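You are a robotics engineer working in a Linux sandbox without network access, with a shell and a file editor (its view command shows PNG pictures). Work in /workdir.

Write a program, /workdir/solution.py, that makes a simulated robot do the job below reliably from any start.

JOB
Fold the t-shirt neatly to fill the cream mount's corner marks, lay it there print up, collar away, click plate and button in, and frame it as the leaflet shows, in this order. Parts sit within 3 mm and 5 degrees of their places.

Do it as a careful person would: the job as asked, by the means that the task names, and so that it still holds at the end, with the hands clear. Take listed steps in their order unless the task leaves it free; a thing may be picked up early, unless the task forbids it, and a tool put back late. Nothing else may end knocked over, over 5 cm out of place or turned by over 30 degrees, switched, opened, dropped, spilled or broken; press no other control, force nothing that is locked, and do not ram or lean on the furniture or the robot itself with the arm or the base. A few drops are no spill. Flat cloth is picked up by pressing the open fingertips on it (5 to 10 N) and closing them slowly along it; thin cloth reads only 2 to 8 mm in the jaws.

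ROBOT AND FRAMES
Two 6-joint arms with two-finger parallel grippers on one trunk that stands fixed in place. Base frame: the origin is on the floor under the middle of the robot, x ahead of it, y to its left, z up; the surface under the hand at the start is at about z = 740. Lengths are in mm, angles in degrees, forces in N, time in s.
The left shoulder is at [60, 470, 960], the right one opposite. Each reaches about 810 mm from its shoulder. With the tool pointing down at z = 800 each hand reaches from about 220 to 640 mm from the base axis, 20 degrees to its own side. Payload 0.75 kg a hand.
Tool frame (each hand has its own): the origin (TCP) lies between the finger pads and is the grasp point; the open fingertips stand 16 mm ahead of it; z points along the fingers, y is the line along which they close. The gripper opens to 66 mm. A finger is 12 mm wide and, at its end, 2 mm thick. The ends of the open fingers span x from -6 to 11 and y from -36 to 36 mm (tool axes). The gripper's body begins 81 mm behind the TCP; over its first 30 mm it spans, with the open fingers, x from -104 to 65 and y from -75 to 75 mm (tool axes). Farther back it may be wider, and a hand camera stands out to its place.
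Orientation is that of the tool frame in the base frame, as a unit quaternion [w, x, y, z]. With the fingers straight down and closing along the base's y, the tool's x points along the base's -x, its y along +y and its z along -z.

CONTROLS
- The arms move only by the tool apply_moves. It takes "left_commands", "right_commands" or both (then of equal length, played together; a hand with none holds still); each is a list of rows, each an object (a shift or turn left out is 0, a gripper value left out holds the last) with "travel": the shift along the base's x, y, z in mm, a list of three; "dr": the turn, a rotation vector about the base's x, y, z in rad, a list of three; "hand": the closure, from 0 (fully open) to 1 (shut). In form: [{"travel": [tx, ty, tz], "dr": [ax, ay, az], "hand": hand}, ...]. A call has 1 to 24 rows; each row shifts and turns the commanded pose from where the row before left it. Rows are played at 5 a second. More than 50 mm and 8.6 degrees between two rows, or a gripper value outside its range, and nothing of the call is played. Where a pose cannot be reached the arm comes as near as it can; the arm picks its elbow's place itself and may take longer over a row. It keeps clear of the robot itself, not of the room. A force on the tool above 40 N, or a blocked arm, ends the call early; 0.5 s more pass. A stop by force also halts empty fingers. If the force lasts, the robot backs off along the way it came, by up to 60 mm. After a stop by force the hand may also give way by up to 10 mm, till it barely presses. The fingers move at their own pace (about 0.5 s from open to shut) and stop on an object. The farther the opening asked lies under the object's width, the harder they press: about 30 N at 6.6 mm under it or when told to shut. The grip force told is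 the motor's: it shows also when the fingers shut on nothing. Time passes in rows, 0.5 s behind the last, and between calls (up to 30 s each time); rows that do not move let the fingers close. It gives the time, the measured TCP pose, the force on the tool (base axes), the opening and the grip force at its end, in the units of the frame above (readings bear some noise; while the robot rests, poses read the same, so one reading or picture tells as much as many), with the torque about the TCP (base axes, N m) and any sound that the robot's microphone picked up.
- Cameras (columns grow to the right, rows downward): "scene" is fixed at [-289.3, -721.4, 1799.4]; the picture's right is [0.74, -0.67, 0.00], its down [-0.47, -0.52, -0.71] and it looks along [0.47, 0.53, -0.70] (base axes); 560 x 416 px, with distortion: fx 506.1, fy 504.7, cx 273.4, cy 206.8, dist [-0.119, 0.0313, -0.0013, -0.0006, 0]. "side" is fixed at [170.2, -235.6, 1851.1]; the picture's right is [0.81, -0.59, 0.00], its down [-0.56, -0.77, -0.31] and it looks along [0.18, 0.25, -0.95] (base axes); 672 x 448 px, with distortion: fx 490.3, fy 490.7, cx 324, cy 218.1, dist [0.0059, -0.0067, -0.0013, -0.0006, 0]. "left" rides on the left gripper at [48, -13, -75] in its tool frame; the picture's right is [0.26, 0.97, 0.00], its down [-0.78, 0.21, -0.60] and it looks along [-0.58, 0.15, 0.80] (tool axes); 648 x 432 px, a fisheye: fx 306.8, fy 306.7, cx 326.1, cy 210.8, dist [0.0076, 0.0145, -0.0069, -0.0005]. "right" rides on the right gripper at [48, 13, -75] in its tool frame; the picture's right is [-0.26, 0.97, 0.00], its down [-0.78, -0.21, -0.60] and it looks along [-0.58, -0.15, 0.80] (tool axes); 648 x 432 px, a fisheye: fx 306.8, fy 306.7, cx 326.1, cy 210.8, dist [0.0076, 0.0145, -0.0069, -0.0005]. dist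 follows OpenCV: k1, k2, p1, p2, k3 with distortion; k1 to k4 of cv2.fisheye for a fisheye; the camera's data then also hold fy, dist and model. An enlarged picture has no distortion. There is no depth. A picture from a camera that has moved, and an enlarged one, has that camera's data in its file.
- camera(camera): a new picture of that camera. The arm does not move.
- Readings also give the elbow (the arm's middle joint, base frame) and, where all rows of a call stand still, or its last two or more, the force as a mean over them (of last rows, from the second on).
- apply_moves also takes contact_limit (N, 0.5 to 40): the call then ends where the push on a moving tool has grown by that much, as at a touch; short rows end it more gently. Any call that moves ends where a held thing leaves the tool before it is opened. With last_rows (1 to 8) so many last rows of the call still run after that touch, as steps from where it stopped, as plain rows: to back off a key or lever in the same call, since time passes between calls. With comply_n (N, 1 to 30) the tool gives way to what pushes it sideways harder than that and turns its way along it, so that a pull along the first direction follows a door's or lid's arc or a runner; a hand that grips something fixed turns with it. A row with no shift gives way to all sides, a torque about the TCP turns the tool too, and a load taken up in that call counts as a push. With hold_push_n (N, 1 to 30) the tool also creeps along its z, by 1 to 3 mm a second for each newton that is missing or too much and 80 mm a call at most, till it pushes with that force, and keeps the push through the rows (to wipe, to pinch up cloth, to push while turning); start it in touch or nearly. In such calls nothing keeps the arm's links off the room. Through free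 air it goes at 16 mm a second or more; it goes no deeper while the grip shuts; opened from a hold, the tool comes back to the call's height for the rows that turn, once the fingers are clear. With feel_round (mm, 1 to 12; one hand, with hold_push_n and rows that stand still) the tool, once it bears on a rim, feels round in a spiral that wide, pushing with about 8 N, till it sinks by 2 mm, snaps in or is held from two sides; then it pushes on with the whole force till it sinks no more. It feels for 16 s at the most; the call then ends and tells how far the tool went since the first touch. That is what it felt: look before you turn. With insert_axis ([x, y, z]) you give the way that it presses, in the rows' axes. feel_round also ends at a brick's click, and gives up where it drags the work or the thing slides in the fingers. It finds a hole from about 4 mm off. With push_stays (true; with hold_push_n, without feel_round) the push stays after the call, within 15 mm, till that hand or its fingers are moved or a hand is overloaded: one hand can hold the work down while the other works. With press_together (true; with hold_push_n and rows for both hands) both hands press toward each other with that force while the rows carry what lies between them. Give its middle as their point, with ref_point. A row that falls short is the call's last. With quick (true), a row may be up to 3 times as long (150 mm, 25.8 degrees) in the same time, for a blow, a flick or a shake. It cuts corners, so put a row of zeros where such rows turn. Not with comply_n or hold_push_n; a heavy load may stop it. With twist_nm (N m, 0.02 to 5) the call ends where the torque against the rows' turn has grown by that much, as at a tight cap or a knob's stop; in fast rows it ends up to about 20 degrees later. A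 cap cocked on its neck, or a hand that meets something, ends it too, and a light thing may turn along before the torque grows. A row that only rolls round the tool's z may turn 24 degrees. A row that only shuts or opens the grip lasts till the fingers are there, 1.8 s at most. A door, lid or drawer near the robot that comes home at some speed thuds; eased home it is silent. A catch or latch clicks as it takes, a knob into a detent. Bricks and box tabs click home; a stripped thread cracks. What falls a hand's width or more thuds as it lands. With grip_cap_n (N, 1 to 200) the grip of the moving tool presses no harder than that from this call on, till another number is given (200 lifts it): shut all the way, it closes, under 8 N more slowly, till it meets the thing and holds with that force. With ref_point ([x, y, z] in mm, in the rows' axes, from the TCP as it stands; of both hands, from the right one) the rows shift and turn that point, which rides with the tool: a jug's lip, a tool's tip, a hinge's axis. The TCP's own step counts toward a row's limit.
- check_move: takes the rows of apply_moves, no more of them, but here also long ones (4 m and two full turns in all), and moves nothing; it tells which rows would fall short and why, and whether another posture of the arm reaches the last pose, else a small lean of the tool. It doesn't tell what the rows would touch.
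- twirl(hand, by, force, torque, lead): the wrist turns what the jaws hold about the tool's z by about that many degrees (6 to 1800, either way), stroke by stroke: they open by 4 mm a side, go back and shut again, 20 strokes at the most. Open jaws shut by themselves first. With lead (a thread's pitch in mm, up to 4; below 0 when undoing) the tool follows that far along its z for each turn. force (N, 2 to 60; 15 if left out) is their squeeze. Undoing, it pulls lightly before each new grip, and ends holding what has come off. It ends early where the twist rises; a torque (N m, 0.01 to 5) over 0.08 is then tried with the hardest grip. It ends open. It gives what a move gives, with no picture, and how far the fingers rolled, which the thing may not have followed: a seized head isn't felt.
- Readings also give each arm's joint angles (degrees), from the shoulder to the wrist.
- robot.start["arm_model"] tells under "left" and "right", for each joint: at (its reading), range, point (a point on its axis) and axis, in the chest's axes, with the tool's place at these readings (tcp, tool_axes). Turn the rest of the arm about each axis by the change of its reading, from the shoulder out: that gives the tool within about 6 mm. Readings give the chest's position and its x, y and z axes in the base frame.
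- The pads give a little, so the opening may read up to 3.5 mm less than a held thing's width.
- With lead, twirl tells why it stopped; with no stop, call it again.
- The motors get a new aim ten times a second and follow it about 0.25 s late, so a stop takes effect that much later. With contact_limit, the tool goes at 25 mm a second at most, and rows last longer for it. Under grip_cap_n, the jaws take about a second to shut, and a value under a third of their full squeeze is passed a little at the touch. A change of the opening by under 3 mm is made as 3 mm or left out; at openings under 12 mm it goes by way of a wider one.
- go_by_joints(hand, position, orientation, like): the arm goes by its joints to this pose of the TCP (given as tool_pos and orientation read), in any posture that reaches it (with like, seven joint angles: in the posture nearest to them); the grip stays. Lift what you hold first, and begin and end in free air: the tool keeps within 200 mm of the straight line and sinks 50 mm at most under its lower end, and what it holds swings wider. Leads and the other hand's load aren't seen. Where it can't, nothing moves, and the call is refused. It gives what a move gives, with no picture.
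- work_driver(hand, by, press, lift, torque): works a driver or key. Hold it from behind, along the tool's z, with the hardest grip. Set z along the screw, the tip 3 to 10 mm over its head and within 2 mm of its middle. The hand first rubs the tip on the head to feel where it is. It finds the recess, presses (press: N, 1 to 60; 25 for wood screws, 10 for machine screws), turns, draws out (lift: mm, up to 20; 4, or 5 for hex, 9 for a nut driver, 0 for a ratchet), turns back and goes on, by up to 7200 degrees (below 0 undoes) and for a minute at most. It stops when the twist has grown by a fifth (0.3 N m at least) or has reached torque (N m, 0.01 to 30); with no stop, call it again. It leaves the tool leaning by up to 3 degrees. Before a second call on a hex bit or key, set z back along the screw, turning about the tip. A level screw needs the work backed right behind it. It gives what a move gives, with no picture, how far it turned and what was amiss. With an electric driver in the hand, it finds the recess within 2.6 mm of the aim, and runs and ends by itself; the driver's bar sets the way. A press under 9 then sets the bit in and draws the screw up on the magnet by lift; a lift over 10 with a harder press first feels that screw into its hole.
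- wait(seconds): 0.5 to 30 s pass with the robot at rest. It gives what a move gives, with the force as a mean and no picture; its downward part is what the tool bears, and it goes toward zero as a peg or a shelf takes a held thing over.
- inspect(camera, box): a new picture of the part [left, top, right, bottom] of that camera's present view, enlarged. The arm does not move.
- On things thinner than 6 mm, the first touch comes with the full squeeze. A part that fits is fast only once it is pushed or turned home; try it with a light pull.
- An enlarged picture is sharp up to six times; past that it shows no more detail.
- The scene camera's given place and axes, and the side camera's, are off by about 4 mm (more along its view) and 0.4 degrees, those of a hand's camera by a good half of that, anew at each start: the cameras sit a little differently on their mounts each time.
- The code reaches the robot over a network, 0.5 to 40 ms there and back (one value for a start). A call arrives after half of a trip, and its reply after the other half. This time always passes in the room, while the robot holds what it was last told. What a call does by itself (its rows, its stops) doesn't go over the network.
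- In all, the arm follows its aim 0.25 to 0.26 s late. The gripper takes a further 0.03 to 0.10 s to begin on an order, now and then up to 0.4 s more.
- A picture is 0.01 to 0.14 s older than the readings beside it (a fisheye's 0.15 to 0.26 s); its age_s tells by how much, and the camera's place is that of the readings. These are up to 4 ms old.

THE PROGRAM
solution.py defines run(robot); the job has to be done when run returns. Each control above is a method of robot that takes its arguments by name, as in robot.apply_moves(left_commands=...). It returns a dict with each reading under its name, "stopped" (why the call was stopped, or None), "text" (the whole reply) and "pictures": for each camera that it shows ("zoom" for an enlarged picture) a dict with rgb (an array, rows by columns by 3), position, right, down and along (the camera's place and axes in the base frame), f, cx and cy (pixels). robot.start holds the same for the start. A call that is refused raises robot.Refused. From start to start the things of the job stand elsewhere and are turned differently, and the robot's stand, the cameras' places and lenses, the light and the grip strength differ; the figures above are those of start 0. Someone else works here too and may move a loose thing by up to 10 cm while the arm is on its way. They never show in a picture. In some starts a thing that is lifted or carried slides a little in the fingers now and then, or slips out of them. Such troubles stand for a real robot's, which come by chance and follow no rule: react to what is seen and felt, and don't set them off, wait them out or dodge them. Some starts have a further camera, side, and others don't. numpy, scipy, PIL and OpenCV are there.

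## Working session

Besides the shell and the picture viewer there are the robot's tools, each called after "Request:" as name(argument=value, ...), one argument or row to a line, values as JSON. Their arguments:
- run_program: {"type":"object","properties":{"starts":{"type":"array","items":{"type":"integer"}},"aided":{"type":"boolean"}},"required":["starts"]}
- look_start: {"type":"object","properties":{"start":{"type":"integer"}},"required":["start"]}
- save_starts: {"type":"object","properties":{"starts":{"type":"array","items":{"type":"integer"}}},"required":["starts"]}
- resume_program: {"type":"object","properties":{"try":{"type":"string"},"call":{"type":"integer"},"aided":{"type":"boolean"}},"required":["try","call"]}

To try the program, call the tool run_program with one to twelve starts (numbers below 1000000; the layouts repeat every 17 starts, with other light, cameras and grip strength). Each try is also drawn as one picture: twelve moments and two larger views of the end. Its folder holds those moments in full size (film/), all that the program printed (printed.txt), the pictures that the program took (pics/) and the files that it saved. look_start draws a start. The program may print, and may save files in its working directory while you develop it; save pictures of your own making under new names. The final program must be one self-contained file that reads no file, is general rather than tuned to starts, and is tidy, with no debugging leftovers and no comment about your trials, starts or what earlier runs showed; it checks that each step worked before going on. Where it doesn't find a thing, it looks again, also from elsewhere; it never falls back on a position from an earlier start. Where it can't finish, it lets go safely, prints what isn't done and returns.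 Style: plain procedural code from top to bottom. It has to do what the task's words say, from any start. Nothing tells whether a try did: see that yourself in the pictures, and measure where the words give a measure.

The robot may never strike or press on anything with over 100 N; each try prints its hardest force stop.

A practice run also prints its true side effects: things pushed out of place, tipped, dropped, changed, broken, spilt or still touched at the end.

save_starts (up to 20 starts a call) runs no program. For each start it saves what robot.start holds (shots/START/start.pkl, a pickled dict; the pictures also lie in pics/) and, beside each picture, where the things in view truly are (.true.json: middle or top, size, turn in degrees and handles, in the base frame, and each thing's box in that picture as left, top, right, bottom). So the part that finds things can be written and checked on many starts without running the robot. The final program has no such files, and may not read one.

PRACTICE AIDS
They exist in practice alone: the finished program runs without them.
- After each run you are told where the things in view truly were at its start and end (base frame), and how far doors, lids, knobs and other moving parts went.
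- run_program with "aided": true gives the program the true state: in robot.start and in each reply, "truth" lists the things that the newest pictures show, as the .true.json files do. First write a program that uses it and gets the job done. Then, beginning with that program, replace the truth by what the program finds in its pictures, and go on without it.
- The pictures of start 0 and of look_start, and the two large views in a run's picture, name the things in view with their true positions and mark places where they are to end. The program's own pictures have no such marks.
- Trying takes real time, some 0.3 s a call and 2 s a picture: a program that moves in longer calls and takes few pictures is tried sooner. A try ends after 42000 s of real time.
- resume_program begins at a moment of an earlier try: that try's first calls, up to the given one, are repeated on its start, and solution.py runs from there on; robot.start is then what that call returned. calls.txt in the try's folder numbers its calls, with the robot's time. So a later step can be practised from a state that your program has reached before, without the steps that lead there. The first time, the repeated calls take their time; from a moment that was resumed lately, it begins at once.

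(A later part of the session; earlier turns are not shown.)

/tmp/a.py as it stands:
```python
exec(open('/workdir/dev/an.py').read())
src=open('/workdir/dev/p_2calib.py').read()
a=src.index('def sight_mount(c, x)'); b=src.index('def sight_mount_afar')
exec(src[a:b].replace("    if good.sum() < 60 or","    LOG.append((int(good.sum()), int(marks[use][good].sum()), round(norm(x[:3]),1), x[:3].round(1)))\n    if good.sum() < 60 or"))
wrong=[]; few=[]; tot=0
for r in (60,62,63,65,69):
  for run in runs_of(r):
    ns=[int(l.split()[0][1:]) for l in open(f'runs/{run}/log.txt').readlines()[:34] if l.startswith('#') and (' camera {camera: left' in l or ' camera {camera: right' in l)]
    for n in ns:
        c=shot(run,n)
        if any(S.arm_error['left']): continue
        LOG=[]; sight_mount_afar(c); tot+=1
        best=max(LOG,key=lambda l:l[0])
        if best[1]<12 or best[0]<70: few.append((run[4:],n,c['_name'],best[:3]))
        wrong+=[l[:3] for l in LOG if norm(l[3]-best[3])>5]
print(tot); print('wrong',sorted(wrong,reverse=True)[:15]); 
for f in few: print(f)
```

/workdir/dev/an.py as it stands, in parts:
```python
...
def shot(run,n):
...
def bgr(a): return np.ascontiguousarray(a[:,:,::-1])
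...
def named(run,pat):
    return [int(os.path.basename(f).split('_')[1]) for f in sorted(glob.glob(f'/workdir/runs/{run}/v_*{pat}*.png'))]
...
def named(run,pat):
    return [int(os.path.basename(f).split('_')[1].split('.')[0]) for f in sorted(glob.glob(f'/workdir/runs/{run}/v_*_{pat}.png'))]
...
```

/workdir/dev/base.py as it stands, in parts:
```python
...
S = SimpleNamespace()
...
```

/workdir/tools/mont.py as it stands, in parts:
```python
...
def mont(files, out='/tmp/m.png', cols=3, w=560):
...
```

```bash
cd /workdir && sed -i "s/ and (' camera {camera: left' in l or ' camera {camera: right' in l)/ and l.split()[1]=='camera' and ('left' in l or 'right' in l)/" /tmp/a.py && time python3 /tmp/a.py; cat > /tmp/b.py <<'EOF'
exec(open('/workdir/dev/an.py').read())
run='069_start414'; ims=[]
for n in (24,27,31,34,35,37):
    c=shot(run,n); im=bgr(c['rgb']).copy(); print(n,[ (t['name'],t['centre']) for t in c['_truth'] or [] if 'frame' in t['name']]); ims.append(im)
mont(ims,cols=3,w=560)
EOF
python3 /tmp/b.py
```

```text
227
wrong [(70, 0, 52.8), (68, 1, 174.2), (65, 0, 168.8), (60, 0, 205.7), (59, 11, 53.6), (59, 0, 205.1), (55, 0, 54.7), (52, 0, 60.1), (52, 0, 55.9), (52, 0, 23.7), (51, 0, 40.0), (50, 1, 44.4), (49, 4, 52.3), (49, 0, 35.6), (49, 0, 28.3)]
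('start378', 19, 'left', (75, 11, 8.9))
('start380', 13, 'right', (24, 0, 93.1))
('start382', 17, 'left', (102, 8, 13.1))
('start382', 20, 'left', (69, 0, 9.0))
('start382', 23, 'left', (100, 4, 11.8))
('start382', 26, 'left', (73, 3, 13.5))
('start382', 29, 'left', (54, 0, 10.2))
('start382', 32, 'left', (100, 9, 11.4))
('start405', 16, 'left', (88, 7, 9.8))
('start410', 17, 'left', (93, 1, 5.5))
('start410', 20, 'left', (76, 4, 6.2))
('start410', 23, 'left', (85, 0, 5.2))
('start410', 26, 'left', (82, 0, 6.1))
('start410', 29, 'left', (68, 0, 6.2))
('start410', 32, 'left', (86, 3, 3.8))
('start412', 17, 'left', (97, 5, 11.7))
('start412', 20, 'left', (71, 0, 45.3))
('start412', 26, 'left', (74, 0, 94.5))
('start412', 29, 'left', (61, 5, 11.5))
('start412', 32, 'left', (102, 10, 10.9))
24 [('open box frame', [407.0, 307.0, 764.0])]
27 [('open box frame', [347.0, 297.0, 764.0])]
31 [('open box frame', [343.0, 296.0, 764.0])]
34 [('open box frame', [343.0, 296.0, 764.0])]
35 [('open box frame', [343.0, 296.0, 764.0])]
37 [('open box frame', [343.0, 296.0, 764.0])]
real	0m39.599s
user	0m38.348s
sys	0m1.285s
```

View /tmp/m.png

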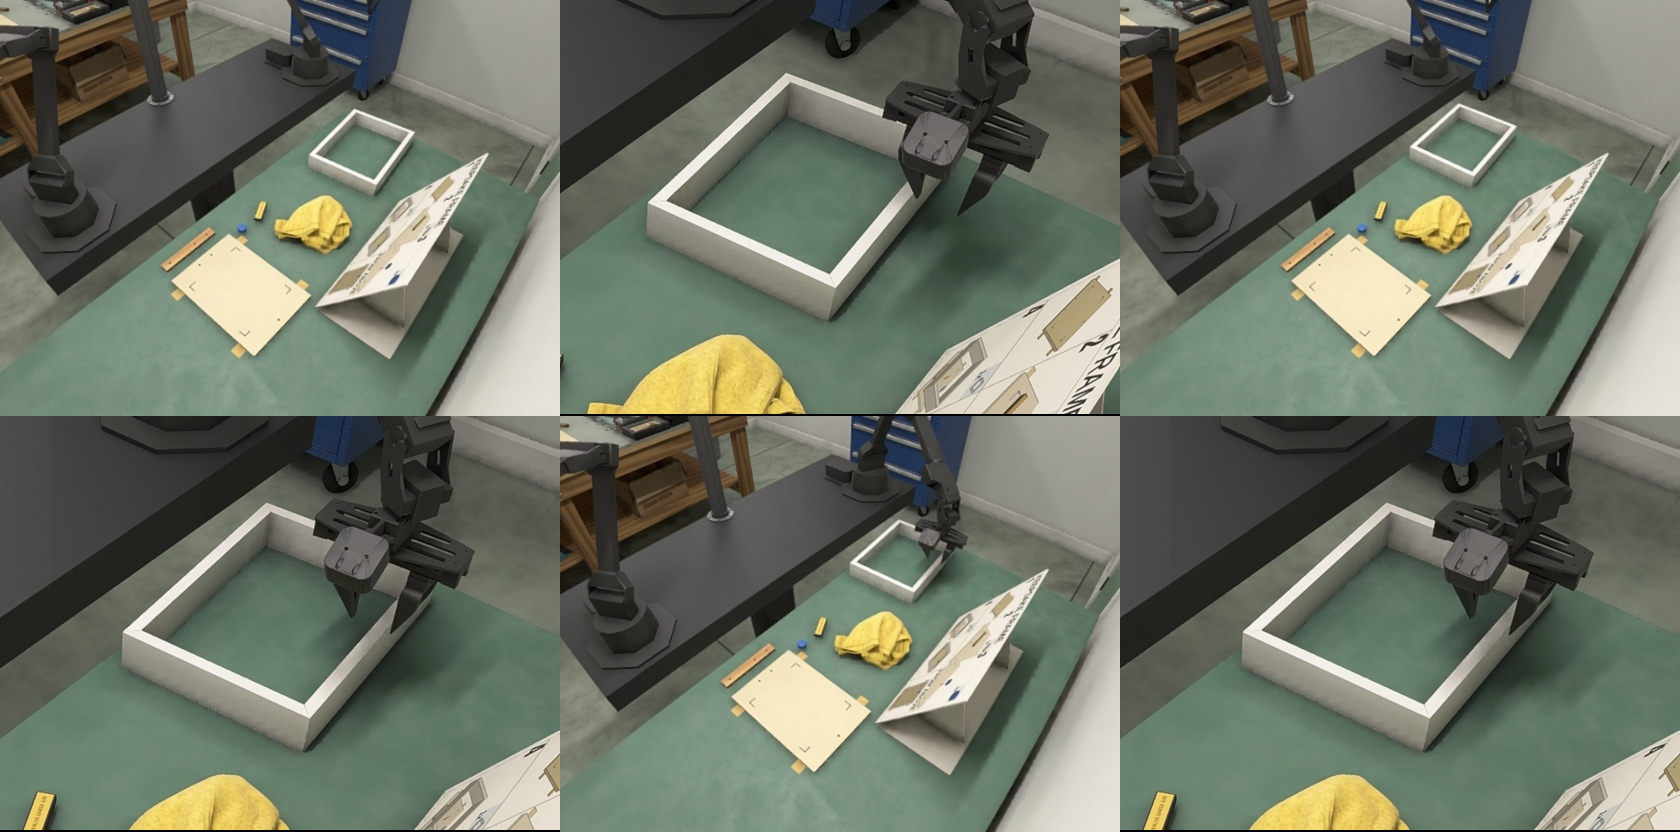

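```bash
cd /workdir && W=220 tools/g 69 '^(air|down \[.*\] \[|sits|frame|STOP)' 409 | grep -v "^down \[[^]]*\] [0-9]" | head -40; ls runs/069_start409/v_*frame* | tail -30 | xargs -n1 basename | tr '\n' ' '
```

```text
== 069_start409
sits [ 36.2 624.4 39. ] 0.0 9.8
frame left [545.8 380. 788. ] 9.9 0.0
sits [-22.9 249.2 39. ] 0.0 0.1
frame right [487.4 2.5 788. ] -0.2 0.0
air 50 (([-2.5, -1. , 87.5]), ([-2.2, -1. , -1. ]), ([-1. , -0.8, 0.5]))
air 30 (([-0.4, -1.6, 67.7]), ([ 0.1, -2. , 0.2]), ([ 0.4, -0.2, 0.5]))
air 16 (([-0.1, 0.6, 54.2]), ([ 0.1, 1.1, -1.4]), ([-0.9, 0.6, -0.4]))
down [ 3.3 -0.5 43.4] [ 0.3 -1.1 -0.1]
down [ 3.3 -0.5 42.2] [-0.1 -0.2 -0.1]
sits [ 3.3 1. 43.8] 1.7 0.1
frame right [ 513.2 -249. 793.3] 0.2 1.7
sits [ 4. -9.6 48.4] 3.1 1.3
frame right [ 514.3 -259.2 797.5] 1.4 3.1
sits [ 0.5 -22.1 44.9] 3.0 0.0
frame right [ 510.8 -270.6 794.1] -0.0 3.1
air 50 (([-1.1, -0.1, 80.2]), ([ 0.7, 0.7, -7.1]), ([-4.1, -0.4, -0.4]))
air 30 (([ 1.5, -0.9, 66.8]), ([ 0.1, -1.1, -1.4]), ([-0.7, -0.2, -0. ]))
air 16 (([ 1.7, -1.4, 55.1]), ([-0.2, 0.2, 0.3]), ([ 0.2, -0. , -0.5]))
down [ 0.6 -0.8 42.6] [-0. -0.4 -0.3]
down [ 1. -1. 39.9] [ 0.1 -0.3 0.1]
sits [ 2.5 0.9 43.9] 1.6 0.2
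frame right [ 513. -246.8 793.8] 0.1 1.7
air 50 (([ 1.7, 2.1, 74.3]), ([ 1.8, 1.7, -13.1]), ([-7.4, 4.1, -1.1]))
air 30 (([-0.2, -0.8, 67.4]), ([ 0.5, -1.7, -1. ]), ([-0.4, -0.1, 0.2]))
air 16 (([ 0.1, -0. , 54.6]), ([-0.2, 0.4, 0.1]), ([-0.1, 0.2, 0. ]))
down [ 3. 0.1 43.6] [ 0.3 -0.5 -0.4]
down [ 1.2 -1.2 38.9] [-0.2 0. 0. ]
sits [ 2.4 0.7 43.9] 1.7 0.3
frame right [ 512.8 -248.5 792.9] 0.4 1.7
air 50 (([ 2.8, 2.4, 75.7]), ([ 3.7, 1.7, -12.1]), ([-6.2, 6.2, -1.2]))
air 30 (([ 0.8, -0.9, 71. ]), ([ 0.4, -1.5, -0.7]), ([ 0.3, -0.1, 0.1]))
air 16 (([ 0.2, 0. , 55.1]), ([-0.2, 0.1, 0.3]), ([-0.2, 0.1, 0.2]))
down [ 1.3 -1.3 40.6] [-0.1 -0.2 -0.2]
sits [ 2.1 0.6 43.9] 1.7 0.3
frame right [ 512.9 -246.9 793. ] 0.1 1.7
air 50 (([ 1.5, 0.5, 75.5]), ([ 2.4, 1.6, -11.3]), ([-6.3, 5.5, -0.6]))
air 30 (([ 0.5, -1.6, 68.5]), ([ 0.9, -1.6, -1.6]), ([-0.6, -0.2, 0. ]))
air 16 (([-1.7, 1. , 55.3]), ([-0.3, 0.1, -0.1]), ([0.3, 0.3, 0.1]))
down [ 1.3 -2.1 39.1] [-0.1 -0.6 -0.2]
v_557_lowerframe.png v_558_lowerframe2.png v_563_lowerframe.png v_564_lowerframe2.png v_567_lowerframe.png v_568_lowerframe2.png v_578_findframe.png v_579_findframe2.png v_582_findframe.png v_583_findframe2.png v_585_findframe.png v_586_findframe2.png v_592_lowerframe.png v_593_lowerframe2.png v_596_lowerframe.png v_597_lowerframe2.png v_602_lowerframe.png v_603_lowerframe2.png v_611_findframe.png v_612_findframe2.png v_616_findframe.png v_617_findframe2.png v_619_findframe.png v_620_findframe2.png v_624_lowerframe.png v_625_lowerframe2.png v_630_lowerframe.png v_631_lowerframe2.png v_636_lowerframe.png v_637_lowerframe2.png 
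```

```bash
cd /workdir && cat > /tmp/b.py <<'EOF'
exec(open('/workdir/dev/an.py').read())
run='069_start409'; ims=[]
ns=[n for n in named(run,'findframe') if n>440]
for n in ns:
    c=shot(run,n); print(n,c['_name'],[ (t['centre'],t.get('tilt'),t.get('turn')) for t in c['_truth'] or [] if 'frame' in t['name']])
print(S.mount)
for n in (578,579): ims.append(bgr(shot(run,n)['rgb']))
mont(ims,cols=2,w=860)
EOF
python3 /tmp/b.py; grep -n "^#4[5-9][0-9]\|^down\|^air" runs/069_start409/log.txt | grep -v inspect | tail -45 | head -32| cut -c1-170
```

```text
441 side [([512.0, -246.0, 769.0], 2, None)]
442 scene [([512.0, -246.0, 769.0], 2, None)]
445 side [([512.0, -246.0, 769.0], 2, None)]
446 scene [([512.0, -246.0, 769.0], 2, None)]
448 side [([512.0, -249.0, 769.0], 2, None)]
449 scene [([512.0, -249.0, 769.0], 2, None)]
454 side [([513.0, -256.0, 773.0], 3, None)]
455 scene [([513.0, -256.0, 773.0], 3, None)]
458 side [([513.0, -256.0, 773.0], 3, None)]
459 scene [([513.0, -256.0, 773.0], 3, None)]
461 side [([513.0, -258.0, 773.0], 3, None)]
462 scene [([513.0, -258.0, 773.0], 3, None)]
467 side [([511.0, -268.0, 769.0], 2, None)]
468 scene [([511.0, -268.0, 769.0], 2, None)]
471 side [([511.0, -268.0, 769.0], 2, None)]
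472 scene [([511.0, -268.0, 769.0], 2, None)]
474 side [([511.0, -269.0, 769.0], 2, None)]
475 scene [([511.0, -269.0, 769.0], 2, None)]
505 side [([512.0, -246.0, 769.0], 2, None)]
506 scene [([512.0, -246.0, 769.0], 2, None)]
509 side [([512.0, -246.0, 769.0], 2, None)]
510 scene [([512.0, -246.0, 769.0], 2, None)]
512 side [([512.0, -246.0, 769.0], 2, None)]
513 scene [([512.0, -246.0, 769.0], 2, None)]
543 side [([512.0, -247.0, 769.0], 2, None)]
544 scene [([512.0, -247.0, 769.0], 2, None)]
547 side [([512.0, -247.0, 769.0], 2, None)]
548 scene [([512.0, -247.0, 769.0], 2, None)]
550 side [([512.0, -248.0, 769.0], 2, None)]
551 scene [([512.0, -248.0, 769.0], 2, None)]
578 side [([511.0, -247.0, 769.0], 2, None)]
579 scene [([511.0, -247.0, 769.0], 2, None)]
582 side [([511.0, -247.0, 769.0], 2, None)]
583 scene [([511.0, -247.0, 769.0], 2, None)]
585 side [([512.0, -247.0, 769.0], 2, None)]
586 scene [([512.0, -247.0, 769.0], 2, None)]
611 side [([511.0, -247.0, 769.0], 2, None)]
612 scene [([511.0, -247.0, 769.0], 2, None)]
616 side [([511.0, -247.0, 769.0], 2, None)]
617 scene [([511.0, -247.0, 769.0], 2, None)]
619 side [([512.0, -247.0, 769.0], 2, None)]
620 scene [([512.0, -247.0, 769.0], 2, None)]
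[ 510.4 -247.9  749. ]
596:#465 apply_moves {'right_commands': 12} real 3.4/3467 t=641.2 | r [171, -645, 1043] e[0.9, -5.2, 2.6] F[-2, 4, -6] g26.0
597:#466 camera {'camera': 'side'} real 0.8/3468
601:#469 apply_moves {'right_commands': 12} real 4.3/3474 t=645.4 | r [506, -374, 799] e[-4.6, 0.0, -2.7] F[-5, 0, 3] g30.0
602:#470 apply_moves {'right_commands': 1} real 0.9/3475 t=646.1 | r [513, -373, 803] e[1.7, 0.5, 1.1] F[-11, -3, 1] g30.0
605:#473 apply_moves {'right_commands': 8} real 5.5/3482 t=648.9 | r [511, -373, 767] e[0.4, 0.4, 0.1] F[0, 0, 4] g13.8
609:#476 apply_moves {'right_commands': 6} real 16.7/3500 t=651.0 | r [509, -353, 832] e[-2.0, -0.9, -2.2] F[-12, -4, -2] g13.6
610:#477 apply_moves {'right_commands': 2} real 1.7/3502 t=651.9 | r [512, -351, 816] e[1.4, 1.2, -0.3] F[2, 0, 2] g13.6
611:#478 apply_moves {'right_commands': 1} real 1.4/3503 t=652.6 | r [510, -352, 815] e[-0.7, 0.1, -1.4] F[7, 2, -2] g13.6
612:#479 apply_moves {'right_commands': 1} real 1.4/3505 t=653.4 | r [511, -352, 814] e[-0.0, -0.3, -2.3] F[14, 3, -6] g13.6
613:#480 apply_moves {'right_commands': 1} real 1.6/3506 t=654.1 | r [509, -353, 815] e[-1.8, -1.0, -1.2] F[5, 2, -9] g13.6
616:air 50 (array([-1.1, -0.1, 80.2]), array([ 0.7,  0.7, -7.1]), array([-4.1, -0.4, -0.4]))
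617:#483 apply_moves {'right_commands': 2} real 2.5/3510 t=655.4 | r [514, -354, 800] e[2.5, -2.2, 3.7] F[1, 1, 1] g13.6
618:#484 apply_moves {'right_commands': 1} real 1.5/3512 t=656.1 | r [509, -352, 794] e[-1.7, -0.7, -2.0] F[-10, -2, -1] g13.6
619:#485 apply_moves {'right_commands': 1} real 1.8/3514 t=656.9 | r [512, -350, 796] e[1.3, 1.0, -0.5] F[-6, -2, -6] g13.6
620:#486 apply_moves {'right_commands': 1} real 1.5/3515 t=657.6 | r [513, -351, 796] e[1.6, 0.0, -0.2] F[10, 2, -8] g13.6
623:air 30 (array([ 1.5, -0.9, 66.8]), array([ 0.1, -1.1, -1.4]), array([-0.7, -0.2, -0. ]))
624:#489 apply_moves {'right_commands': 1} real 1.8/3518 t=658.7 | r [510, -349, 787] e[-1.4, 0.7, 4.3] F[2, 0, 1] g13.6
625:#490 apply_moves {'right_commands': 1} real 1.3/3520 t=659.4 | r [510, -349, 781] e[-1.2, 0.7, -1.6] F[-12, -2, 0] g13.6
626:#491 apply_moves {'right_commands': 1} real 1.4/3521 t=660.1 | r [512, -351, 783] e[1.2, -1.1, 0.1] F[-4, 0, -2] g13.6
627:#492 apply_moves {'right_commands': 1} real 1.4/3523 t=660.9 | r [512, -352, 783] e[0.9, -1.6, -0.4] F[10, 2, -5] g13.6
630:air 16 (array([ 1.7, -1.4, 55.1]), array([-0.2,  0.2,  0.3]), array([ 0.2, -0. , -0.5]))
631:#495 apply_moves {'right_commands': 1} real 1.6/3526 t=661.9 | r [511, -350, 782] e[-0.6, 0.6, 0.8] F[2, 0, 1] g13.6
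632:#496 apply_moves {'right_commands': 1} real 3.2/3529 t=662.6 | r [510, -350, 779] e[-0.8, 0.3, -1.7] F[-13, -4, 0] g13.6
633:#497 apply_moves {'right_commands': 1} real 3.2/3532 t=663.4 | r [511, -350, 779] e[-0.5, 0.0, -1.6] F[-2, -1, -7] g13.6
634:#498 apply_moves {'right_commands': 1} real 3.1/3535 t=664.1 | r [511, -350, 779] e[-0.5, -0.2, -1.5] F[2, 1, -8] g13.6
635:#499 apply_moves {'right_commands': 1} real 3.6/3539 t=664.9 | r [513, -350, 781] e[2.0, 0.5, 0.5] F[12, 4, -7] g13.6
638:down [ 0.6 -0.8 42.6] [-0.  -0.4 -0.3]
640:down [ 1.  -1.  39.9] [ 0.1 -0.3  0.1]
661:air 50 (array([ 1.7,  2.1, 74.3]), array([  1.8,   1.7, -13.1]), array([-7.4,  4.1, -1.1]))
668:air 30 (array([-0.2, -0.8, 67.4]), array([ 0.5, -1.7, -1. ]), array([-0.4, -0.1,  0.2]))
675:air 16 (array([ 0.1, -0. , 54.6]), array([-0.2,  0.4,  0.1]), array([-0.1,  0.2,  0. ]))
683:down [ 3.   0.1 43.6] [ 0.3 -0.5 -0.4]
```

View /tmp/m.png

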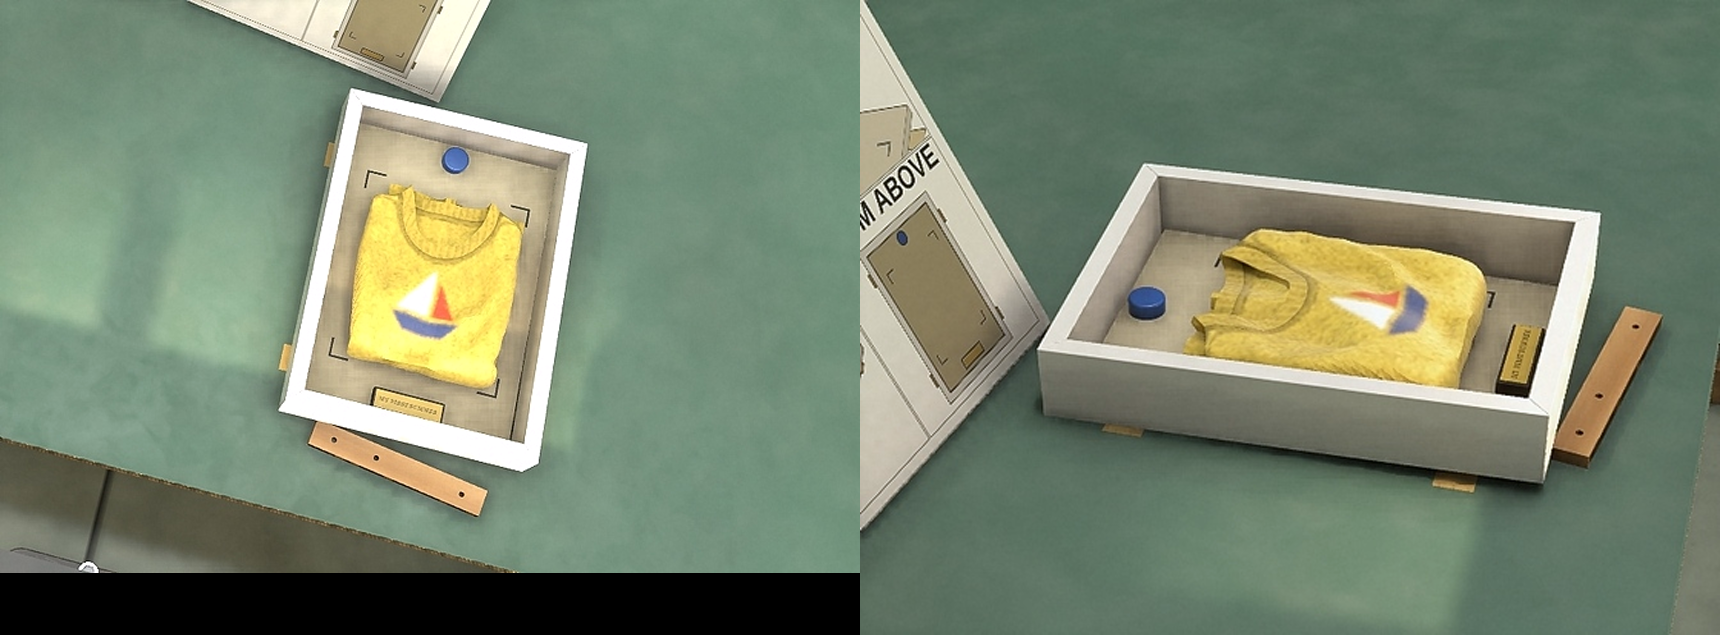

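```bash
cd /workdir && cat > /tmp/b.py <<'EOF'
exec(open('/workdir/dev/an.py').read())
run='069_start409'; ims=[]
L=[l for l in open(f'runs/{run}/log.txt') if l.startswith('#') and (' inspect ' in l or ' camera ' in l)]
last=None
for l in L:
    n=int(l.split()[0][1:]); c=shot(run,n)
    t=[t for t in c['_truth'] or [] if 'holder' in t['name']]
    if t:
        k=(t[0]['centre'],[v for a,v in t[0].items() if 'turn' in a or a=='yaw'])
        if k!=last: print(n,c['_name'],k); last=k
EOF
python3 /tmp/b.py; grep -n "part \|pinch\|flat\|FORCED\|stood\|placed\|pressed\|packet\|half" runs/069_start409/log.txt | cut -c1-150 | head -50
```

```text
7 right ([333.0, -253.0, 744.0], [-90.0])
264 right ([336.0, -248.0, 744.0], [-101.0])
445 side ([336.0, -248.0, 745.0], [-100.0])
448 side ([335.0, -250.0, 745.0], [-101.0])
458 side ([335.0, -250.0, 744.0], [-100.0])
471 side ([335.0, -250.0, 745.0], [-100.0])
481 side ([335.0, -250.0, 744.0], [-100.0])
509 side ([337.0, -250.0, 745.0], [-99.0])
512 side ([337.0, -250.0, 745.0], [-100.0])
519 side ([337.0, -250.0, 744.0], [-99.0])
547 side ([337.0, -250.0, 745.0], [-99.0])
557 side ([337.0, -250.0, 744.0], [-99.0])
582 side ([337.0, -250.0, 745.0], [-99.0])
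585 side ([337.0, -249.0, 745.0], [-99.0])
592 side ([337.0, -250.0, 744.0], [-99.0])
616 side ([337.0, -250.0, 745.0], [-99.0])
619 side ([337.0, -249.0, 745.0], [-99.0])
624 side ([338.0, -249.0, 744.0], [-99.0])
34:part plate [ 83.8 134.6   5.9] 1 -100 TRUE tilt 0 err [ 0.8  0.7 -1.6]
50:stood [-0.4  0.4 -2. ] [  8.9 -10.8]
59:part plate [ -40.9 -254.7    5. ] 2 175 TRUE tilt 0 err [ 2.2 -0.6 -2.5]
67:part button [-145.7 -116.8    6.2] 0 0 TRUE tilt 0 err [ 1.3  0.2 -1.3]
79:pinch [('left', array([430.6,  27.7, 741. ]), array([-1.2, -1.1, -1.4]), 12, 2.0)]
96:flat [275.1  12.6 745. ] 1.0 87973 [ 2.8  6.3 11.9] [[123, 122, 128, 149, 125], [124, 129, 134, 170, 128]]
97:FORCED
101:pinch [('left', array([301.5, 121.2, 741. ]), array([ 0.3, -0.1, -0.9]), 4, 2.8)]
107:pinch [('right', array([ 294.4, -100.1,  741. ]), array([1.8, 4.3, 0.9]), 12, 2.6)]
116:flat [268.6   4.9 745. ] 0.1 88190 [ 1.7  5.1 12.1] [[121, 128, 130, 155, 125], [121, 127, 131, 159, 125]]
121:pinch [('left', array([506.1, 150.2, 741. ]), array([-0.7, -1. ,  0. ]), 13, 3.4), ('right', array([294. , 117.6, 744. ]), array([-0.7, -0.5,  1.5
132:pinch [('right', array([ 504. , -140.2,  741. ]), array([ 1.7, -6.8,  7.3]), 21, 5.3), ('left', array([ 292.4, -103.3,  744. ]), array([ 0.7,  1. 
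140:half -2 344 -2
149:pinch [('left', array([576.4,  55. , 745.9]), array([-3. , -2.4, -1.5]), 7, 4.6), ('right', array([576.6, -41. , 746.3]), array([-0.1,  3. ,  0.1]
159:packet [-14.2  -9.4   0. ] yaw -2.6 size 169 149 fill 0.89
164:pinch [('right', array([405.9,  -6.6, 744. ]), array([ 3.5, -1.8,  3. ]), 2, 3.7)]
171:packet [ 2.  12.3  0. ] yaw 7.4 size 173 144 fill 0.90
181:packet [-2.5 -1.   0. ] yaw 0.0 size 171 144 fill 0.92
191:part plate [ -41.  -254.7    5.2] 1 175 TRUE tilt 0 err [ 2.2 -0.6 -2.3]
230:placed plate (array([ 1.1,  0.7, -1.5]), 2.3, -89.8, 0, 'TRUE tilt 0 err [ 1.  1. -3.]')
235:pressed 17 [ 0.7 -0.3 -0.8] 1
241:placed plate (array([ 0.7,  0.8, -3.1]), 2.9, -89.7, 0, 'TRUE tilt 0 err [ 0.6  1.2 -2.6]')
249:part button [-145.6 -116.6    6.1] 0 0 TRUE tilt 0 err [ 1.4  0.4 -1.4]
266:part button [-181.6 -143.1    4.2] 32 60 TRUE tilt 30 err [ 1.1 -1.  -2. ]
272:part button [-178.  -134.1    4.5] 32 60 TRUE tilt 31 err [ 0.7 -0.  -0.7]
278:part button [-175.7 -130.2    4.7] 32 60 TRUE tilt 29 err [ 1.1 -0.1 -1.5]
284:part button [-173.9 -126.4    4.4] 32 60 TRUE tilt 31 err [ 0.9 -0.3 -1.8]
290:part button [-171.6 -122.1    4.6] 32 60 TRUE tilt 31 err [ 0.2 -1.  -1.6]
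296:part button [-169.2 -117.7    4.7] 32 60 TRUE tilt 31 err [ 0.5 -0.6 -0.5]
302:part button [-167.5 -113.7    4.6] 32 60 TRUE tilt 31 err [ 0.3 -0.6 -0.6]
308:part button [-165.3 -109.8    4.6] 32 60 TRUE tilt 32 err [ 0.5 -0.7 -1.6]
314:part button [-163.2 -105.5    4.6] 32 60 TRUE tilt 31 err [ 0.5 -0.4 -1.6]
320:part button [-161.  -101.6    4.5] 32 60 TRUE tilt 31 err [ 0.7 -0.5 -0.7]
326:part button [-158.5  -96.9    4.8] 32 60 TRUE tilt 30 err [ 0.2 -0.8 -1.5]
332:part button [-156.3  -92.2    4.5] 32 60 TRUE tilt 32 err [ 0.5 -0.1 -1.7]
349:part button [-225.1 -107.2    3.8] 32 130 TRUE tilt 32 err [ 1.8 -1.7 -2.4]
355:part button [-225.1 -109.4    8.1] 0 0 TRUE tilt 32 err [-1.1 -0.4  0.6]
361:part button [-225.  -107.5    3.7] 32 130 TRUE tilt 32 err [ 1.9 -1.9 -2.5]
367:part button [-226.6 -106.9    4.3] 32 130 TRUE tilt 32 err [ 0.2 -1.3 -1.9]
373:part button [-226.4 -107.     4.6] 32 130 TRUE tilt 32 err [ 0.4 -1.4 -1.6]
397:stood [ 0.4 -0.4 -1.4] [19.1  1.6]
406:part button [  50.  -175.3    3.9] 32 20 TRUE tilt 33 err [ 0.8  0.1 -2.4]
412:part button [  49.7 -175.4    4.4] 32 20 TRUE tilt 33 err [ 0.4  0.1 -1.8]
434:stood [ 1.6 -0.1 -1.2] [17.5  1.5]
443:part button [  40.9 -180.4    5.9] 0 0 TRUE tilt 0 err [ 0.9 -0.4 -2.6]
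501:placed button (array([ 3.1,  1. , -3. ]), 0.0, 0.0, np.float64(0.4), 'TRUE tilt 0 err [ 3.1  1.  -4.5]')
506:pressed 17 [ 2.  -0.1  1.1] 1
511:placed button (array([ 2.4,  1. , -4. ]), 0.0, 0.0, np.float64(0.3), 'TRUE tilt 0 err [ 2.4  1.  -4.5]')
514:packet [-2.5 -1.   0. ] yaw 0.0 size 171 144 fill 0.92
```

```bash
cd /workdir && sed -n '238,268p;330,350p' runs/069_start409/log.txt | cut -c1-260; cat > /tmp/b.py <<'EOF'
exec(open('/workdir/dev/an.py').read())
run='069_start409'; ims=[]
for l in open(f'runs/{run}/log.txt'):
    if l.startswith('#') and (' inspect ' in l or ' camera ' in l):
        n=int(l.split()[0][1:])
        if 222<n<250 or 260<n<266:
            c=shot(run,n)
            if c['_name']=='right' and c['_zoom']: continue
            im=bgr(c['rgb']).copy(); cv2.putText(im,str(n),(5,20),0,.7,(0,0,255),2); ims.append(im)
mont(ims[:12],cols=4,w=420)
EOF
python3 /tmp/b.py
```

```text
#188 camera {'camera': 'right'} real 1.1/2647
#189 inspect {'camera': 'right', 'box': [217, 4, 428, 204]} real 1.2/2648
words 0.39
placed plate (array([ 0.7,  0.8, -3.1]), 2.9, -89.7, 0, 'TRUE tilt 0 err [ 0.6  1.2 -2.6]')
#190 apply_moves {'right_commands': 18} real 8.1/2656 t=303.6 | r [169, -640, 1041] e[-1.3, 0.5, 1.4] F[-2, 5, -6] g40.0
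#191 inspect {'camera': 'side', 'box': [425, 180, 644, 412]} real 0.7/2657
#192 apply_moves {'right_commands': 11} real 5.8/2663 t=306.4 | r [350, -368, 817] e[-3.3, -1.1, -0.5] F[-7, -3, 2] g46.0
#193 wait {'seconds': 0.5} real 1.9/2665 t=307.4 | l [168, 645, 1043] e[-1.7, 4.6, 3.0] F[0, -1, 0] g26.4 | r [351, -368, 818] e[-3.0, -1.0, -0.4] F[-7, -3, 1] g46.0
#194 camera {'camera': 'right'} real 1.1/2666
#195 inspect {'camera': 'right', 'box': [240, 27, 419, 171]} real 1.2/2667
costs 1.87 3.04
part button [-145.6 -116.6    6.1] 0 0 TRUE tilt 0 err [ 1.4  0.4 -1.4]
#196 apply_moves {'right_commands': 1} real 3.1/2671 t=308.9 | r [358, -366, 794] e[-1.0, 0.2, -0.3] F[-7, -2, 2] g37.0
#197 apply_moves {'right_commands': 5} real 3.9/2674 t=310.5 | r [366, -366, 766] e[1.0, -1.2, -0.2] F[-5, -1, 3] g37.0
#198 apply_moves {'right_commands': 5} real 3.7/2678 t=312.0 | r [367, -364, 767] e[2.3, 0.5, 1.1] F[-1, 1, 4] g37.0
#199 apply_moves {'right_commands': 5} real 4.1/2682 t=313.6 | r [363, -365, 764] e[-1.4, -0.8, -1.7] F[-5, -1, 4] g37.0
#200 apply_moves {'right_commands': 4} real 3.6/2686 t=314.9 | r [367, -364, 747] e[0.6, 0.0, -0.3] F[-7, -2, 4] g37.0
down [ 1.  -0.4  0.1] 747.0 [10.3  3.6]
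#201 apply_moves {'right_commands': 5} real 3.4/2689 t=316.4 | r [369, -364, 747] e[2.5, -0.2, 0.1] F[4, 1, -3] g0.0
MISSED 0.0
#202 apply_moves {'right_commands': 3} real 3.0/2692 t=317.6 | r [366, -364, 806] e[-0.9, 0.0, -0.8] F[0, -1, -5] g44.9
#203 apply_moves {'right_commands': 11} real 6.4/2699 t=320.3 | r [170, -639, 1043] e[0.4, 1.1, 2.6] F[-3, 4, -6] g44.9
#204 inspect {'camera': 'side', 'box': [425, 180, 644, 412]} real 0.7/2699
#205 apply_moves {'right_commands': 10} real 5.3/2705 t=322.9 | r [309, -394, 818] e[-4.2, -1.5, 0.1] F[-6, -4, 2] g44.9
#206 wait {'seconds': 0.5} real 4.2/2709 t=324.0 | l [168, 645, 1043] e[-1.7, 4.6, 3.0] F[1, 0, 0] g26.4 | r [310, -394, 818] e[-3.8, -1.3, 0.1] F[-4, -4, 1] g44.9
#207 camera {'camera': 'right'} real 1.1/2710
#208 inspect {'camera': 'right', 'box': [228, 0, 447, 185]} real 1.3/2711
costs 7.87 1.83
part button [-181.6 -143.1    4.2] 32 60 TRUE tilt 30 err [ 1.1 -1.  -2. ]
#209 apply_moves {'right_commands': 14} real 8.2/2720 t=327.5 | r [341, -376, 808] e[2.7, -1.1, -0.4] F[-8, -4, 1] g44.9
#210 wait {'seconds': 0.5} real 2.8/2723 t=328.6 | l [168, 645, 1043] e[-1.7, 4.6, 3.0] F[0, -1, 0] g26.4 | r [341, -376, 808] e[2.9, -1.0, -0.4] F[-7, -4, 1] g44.9
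#252 inspect {'camera': 'right', 'box': [218, 0, 442, 209]} real 1.2/2810
costs 2.14 0.97
part button [-156.3  -92.2    4.5] 32 60 TRUE tilt 32 err [ 0.5 -0.1 -1.7]
#253 apply_moves {'right_commands': 1} real 2.6/2813 t=353.4 | r [360, -328, 787] e[-0.6, 1.5, -0.1] F[3, 0, 2] g37.0
#254 apply_moves {'right_commands': 5} real 4.4/2817 t=354.9 | r [356, -335, 759] e[-1.4, 0.1, -0.4] F[-5, -2, 3] g37.0
#255 apply_moves {'right_commands': 5} real 3.2/2821 t=356.5 | r [357, -337, 759] e[-0.3, -1.8, -0.4] F[-6, -2, 3] g37.0
#256 apply_moves {'right_commands': 5} real 2.8/2823 t=358.0 | r [356, -336, 760] e[-0.6, -0.8, 0.7] F[-6, -3, 3] g37.0
#257 apply_moves {'right_commands': 4} real 3.0/2826 t=359.3 | r [356, -336, 748] e[2.3, 3.9, 7.5] F[0, 3, 23] g37.3
down [-1.5  0.  -8.2] 748.4 [ -7.2 -12.5]
#258 apply_moves {'right_commands': 5} real 6.8/2833 t=360.9 | r [355, -338, 740] e[1.2, 2.0, -1.0] F[3, 4, 17] g0.0
MISSED 0.0
#259 apply_moves {'right_commands': 3} real 2.8/2836 t=362.0 | r [352, -349, 794] e[-2.3, -8.3, -6.8] F[-1, -1, -6] g44.5
#260 apply_moves {'right_commands': 15} real 8.7/2845 t=365.6 | r [170, -635, 1043] e[-0.0, 5.0, 3.4] F[-3, 6, -5] g44.5
#261 inspect {'camera': 'side', 'box': [425, 180, 644, 412]} real 0.7/2846
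#262 apply_moves {'right_commands': 11} real 5.5/2851 t=368.4 | r [275, -351, 812] e[-0.9, -1.7, -5.7] F[-5, -6, 2] g44.5
#263 wait {'seconds': 0.5} real 1.8/2853 t=369.4 | l [168, 645, 1043] e[-1.7, 4.6, 2.9] F[0, 0, 0] g26.4 | r [275, -351, 812] e[-0.6, -1.7, -5.6] F[-5, -5, 1] g44.5
#264 camera {'camera': 'right'} real 1.1/2854
#265 inspect {'camera': 'right', 'box': [214, 0, 439, 192]} real 1.3/2855
costs 8.63 1.2
part button [-225.1 -107.2    3.8] 32 130 TRUE tilt 32 err [ 1.8 -1.7 -2.4]
#266 apply_moves {'right_commands': 23} real 10.5/2866 t=374.8 | r [275, -340, 810] e[1.9, 0.8, 2.1] F[7, 5, -3] g44.5
```

View /tmp/m.png

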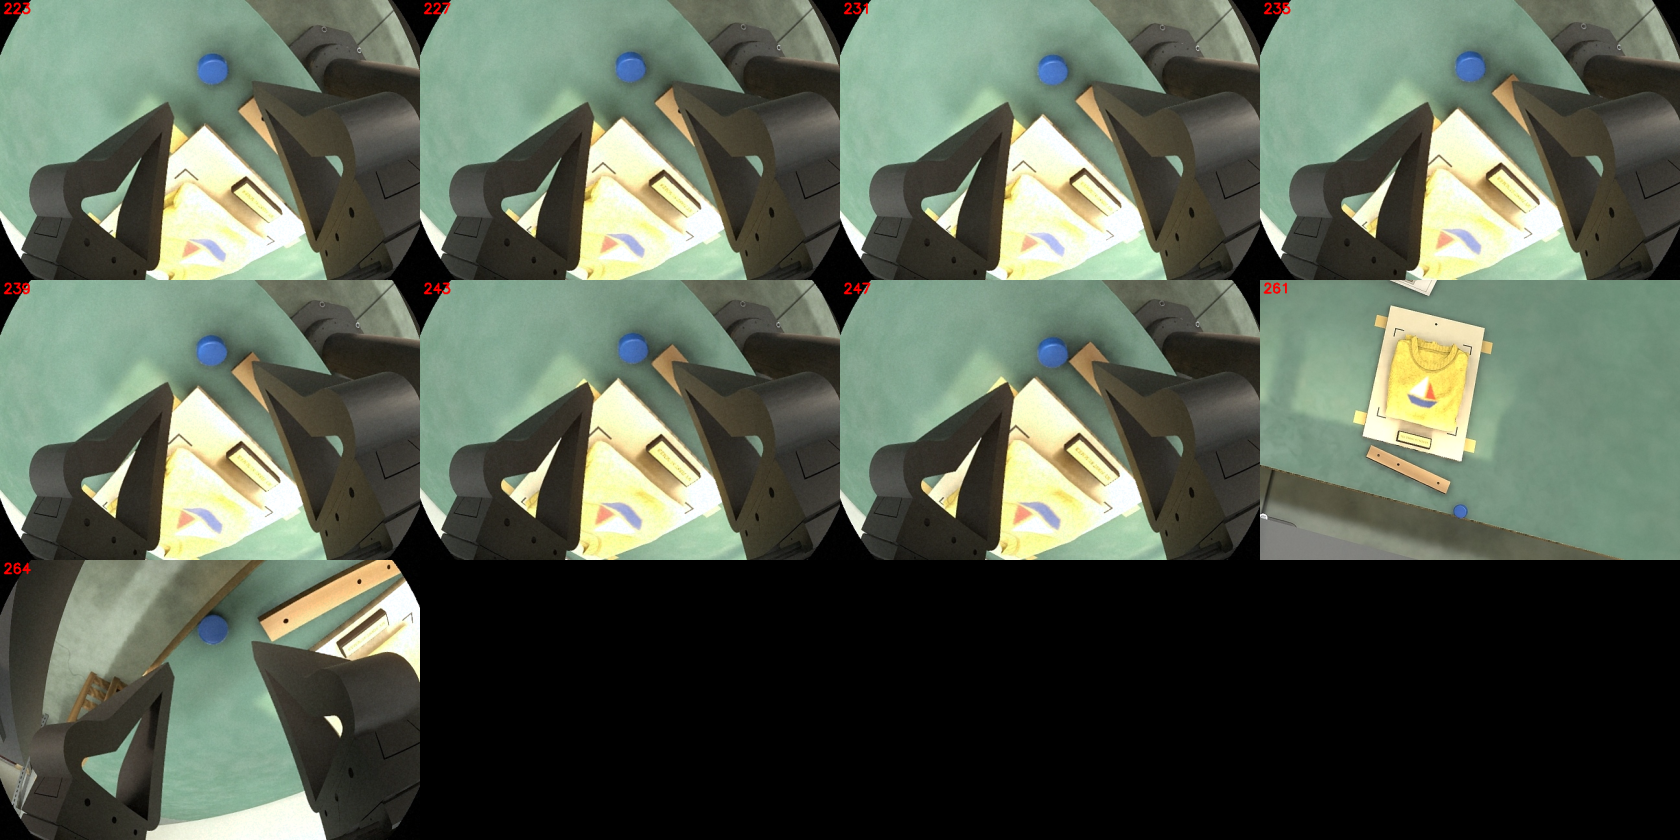

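```bash
cd /workdir && for s in 406 408; do grep "^flat\|^edges\|^MEND\|^half\|^packet\|^pinch\|SLIP\|ALONE\|^laid\|^scoop" runs/069_start$s/log.txt | sed 's/array//g' | cut -c1-210; echo; done; tools/v 69 findlaid,findlaid2,follow,follow2,findpacket,findpacket2 5 340 406,408
```

```text
pinch [('left', ([420.8, -85.6, 744.3]), ([4.9, 3.2, 0.2]), 11, 3.8)]
scoop 0 [ 0.5  2.1 -1.5] 2.0
flat [245.2  18.6 745. ] 2.8 85048 [ 5.6 17.8 30.5] [[58, 121, 158, 140, 104], [110, 127, 134, 188, 129]]
pinch [('left', ([290.9, 125. , 741. ]), ([ 2.5, -5.7,  2.9]), 16, 6.2)]
pinch [('right', ([265.4, -71.4, 741. ]), ([-0.2,  0.5,  0.9]), 13, 2.0)]
flat [260.9   6.7 745. ] 7.4 83330 [ 7.1 15.8 32.6] [[114, 116, 155, 139, 82], [126, 132, 150, 178, 109]]
pinch [('left', ([282.7, 109.9, 741. ]), ([ 1.3, -2.5,  2.4]), 15, 6.2)]
pinch [('right', ([ 282.9, -100.1,  741. ]), ([-0.1,  1.3,  0.8]), 14, 2.6)]
flat [241.2 -13.9 745. ] 10.4 81193 [ 5.3 28.1 38.8] [[-28, 128, 129, 143, 113], [108, 126, 134, 173, 119]]
pinch [('left', ([278.9, 106. , 741. ]), ([ 0.1, -3.6,  2. ]), 15, 4.0)]
pinch [('right', ([ 278. , -103.9,  741. ]), ([-0.8,  1. ,  0.6]), 13, 2.6)]
flat [235.7 -11.7 745. ] 8.0 80015 [ 5.8 33.7 41.2] [[-49, 130, 131, 148, 120], [101, 123, 159, 173, 113]]
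pinch [('left', ([279.3, 103.3, 743.2]), ([0., 0., 0.]), 3, 4.2)]
pinch [('right', ([275.9, -92. , 741. ]), ([0.6, 2. , 0.8]), 14, 3.0)]
flat [233.8 -12.  745. ] 9.8 81912 [ 5.3 26.1 42.9] [[-9, 126, 140, 142, 112], [115, 126, 135, 171, 121]]
pinch [('left', ([281.2, 108.2, 741. ]), ([ 1.4, -3.8,  2.5]), 14, 4.0)]
pinch [('right', ([ 264. , -107.9,  741. ]), ([0.5, 3. , 0.7]), 14, 2.4)]
flat [249.    4.2 745. ] 7.1 83918 [ 7.3 15.3 30.6] [[109, 119, 148, 141, 88], [127, 134, 174, 178, 104]]
pinch [('left', ([275.1, 105.9, 741. ]), ([ 1.6, -4.1,  2.2]), 17, 6.8)]
pinch [('right', ([ 275.4, -102.4,  741. ]), ([-0.5,  0.6,  1. ]), 13, 2.8)]
flat [250.    0.4 745. ] 5.4 84524 [ 5.2 12.2 28.1] [[115, 120, 148, 141, 93], [120, 131, 163, 172, 110]]
pinch [('left', ([465.9, 155.1, 741. ]), ([-0.6, -4.1,  1.9]), 12, 5.0), ('right', ([292.1, 115.3, 743.7]), ([ 2.3, -0.4,  0.7]), 11, 4.8)]
edges [242.6   7.2 745. ] 4.6 [[60, 75, 73, 73, 60], [124, 132, 135, 176, 125]]
pinch [('right', ([ 480. , -146.9,  741. ]), ([-1. ,  2.6,  0.5]), 12, 3.2), ('left', ([ 291.2, -107.5,  743.4]), ([2.3, 1.8, 0.3]), 12, 4.4)]
edges [237.2   2.4 745. ] 4.4 [[63, 80, 79, 79, 64], [72, 72, 69, 69, 72]]
half 0 341 -1
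pinch [('left', ([541.6,  79.4, 745.9]), ([ 1.1, -0.8,  0.6]), 10, 4.0), ('right', ([550.7, -33. , 745.9]), ([0.7, 0.3, 0.8]), 4, 4.4)]
packet [-7.6  8.2 -0. ] yaw 3.5 size 171 184 fill 0.86
pinch [('right', ([386.6,  25.9, 744.9]), ([ 4.1, -2.2, -0.6]), 2, 3.4)]
packet [-5.4  8.6  0. ] yaw 3.2 size 168 189 fill 0.86
laid ([[-90.0, 82.0], [-64.0, -87.0], [68.0, -50.0], [71.0, 98.0]], ([64.8, 29.6, 11. ]), 787.0)
packet [-3.3  2.2 -0. ] yaw 3.5 size 168 190 fill 0.86
laid ([[-84.0, 81.0], [-63.0, -93.0], [70.0, -57.0], [75.0, 93.0]], ([67.8, 21.6, 11. ]), 788.0)
packet [-2.6  1.  -0. ] yaw 1.4 size 167 191 fill 0.86
laid ([[-81.0, 82.0], [-64.0, -93.0], [69.0, -58.0], [78.0, 91.0]], ([68.8, 18.6, 11. ]), 789.0)
packet [-2.6  1.  -0. ] yaw 1.4 size 167 191 fill 0.86
laid ([[-81.0, 82.0], [-64.0, -93.0], [69.0, -58.0], [78.0, 91.0]], ([68.8, 18.6, 11. ]), 789.0)

pinch [('left', ([361. ,   5.3, 741. ]), ([ 0.9, -1. ,  0.1]), 12, 2.3)]
scoop 0 [1.1 1.2 3.8] 1.9
flat [249.4  -0.5 745. ] -4.5 88505 [ 1.9  6.4 15.5] [[129, 132, 137, 165, 127], [127, 131, 128, 144, 115]]
pinch [('left', ([498.7, 133.5, 741. ]), ([-2.3, -1.8, -1.2]), 12, 4.8), ('right', ([290.5, 118.7, 743.4]), ([ 2.4, -0.4,  0.4]), 13, 3.6)]
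edges [242.9  -5.3 745. ] -2.7 [[65, 76, 76, 74, 68], [125, 128, 125, 145, 117]]
pinch [('right', ([ 474.4, -145.2,  741. ]), ([-0.3,  4.1,  2.9]), 12, 3.2), ('left', ([ 291.5, -128.6,  744. ]), ([5.7, 2.3, 1.4]), 11, 3.2)]
edges [237.7 -14.9 745. ] -1.8 [[68, 79, 79, 75, 70], [74, 71, 72, 79, 76]]
half -5 345 0
pinch [('left', ([553.6,  31.9, 745.9]), ([-0.8,  0.4, -1.5]), 10, 4.2), ('right', ([549.8, -87.2, 745.9]), ([ 0.2,  1.2, -1.4]), 11, 1.7)]
pinch [('right', ([547.1, -84.3, 745.9]), ([ 0.6,  2.2, -0.7]), 10, 2.5)]
packet [-13.  -13.5   0. ] yaw 0.0 size 172 193 fill 0.84
pinch [('right', ([382.6, -28.1, 744. ]), ([ 7.5, -4.1, -0.4]), 2, 4.2)]
packet [-3.7 15.2  0. ] yaw -0.8 size 177 187 fill 0.84
laid ([[-89.0, -60.0], [65.0, -74.0], [52.0, 95.0], [-85.0, 76.0]], ([72.8,  2.9, 13. ]), 787.0)
packet [-2.3  6.2 -0. ] yaw 0.8 size 177 184 fill 0.83
laid ([[-87.0, -70.0], [68.0, -79.0], [71.0, 64.0], [-83.0, 69.0]], ([73.8, -6.1, 14. ]), 784.0)
packet [-1.5  5.5  0. ] yaw 0.0 size 177 183 fill 0.83
laid ([[-87.0, -70.0], [68.0, -80.0], [71.0, 63.0], [-82.0, 68.0]], ([74.8, -9.1, 14. ]), 784.0)
packet [-1.5  5.5  0. ] yaw 0.0 size 177 183 fill 0.83
laid ([[-87.0, -70.0], [68.0, -80.0], [71.0, 63.0], [-82.0, 68.0]], ([74.8, -9.1, 14. ]), 784.0)
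```

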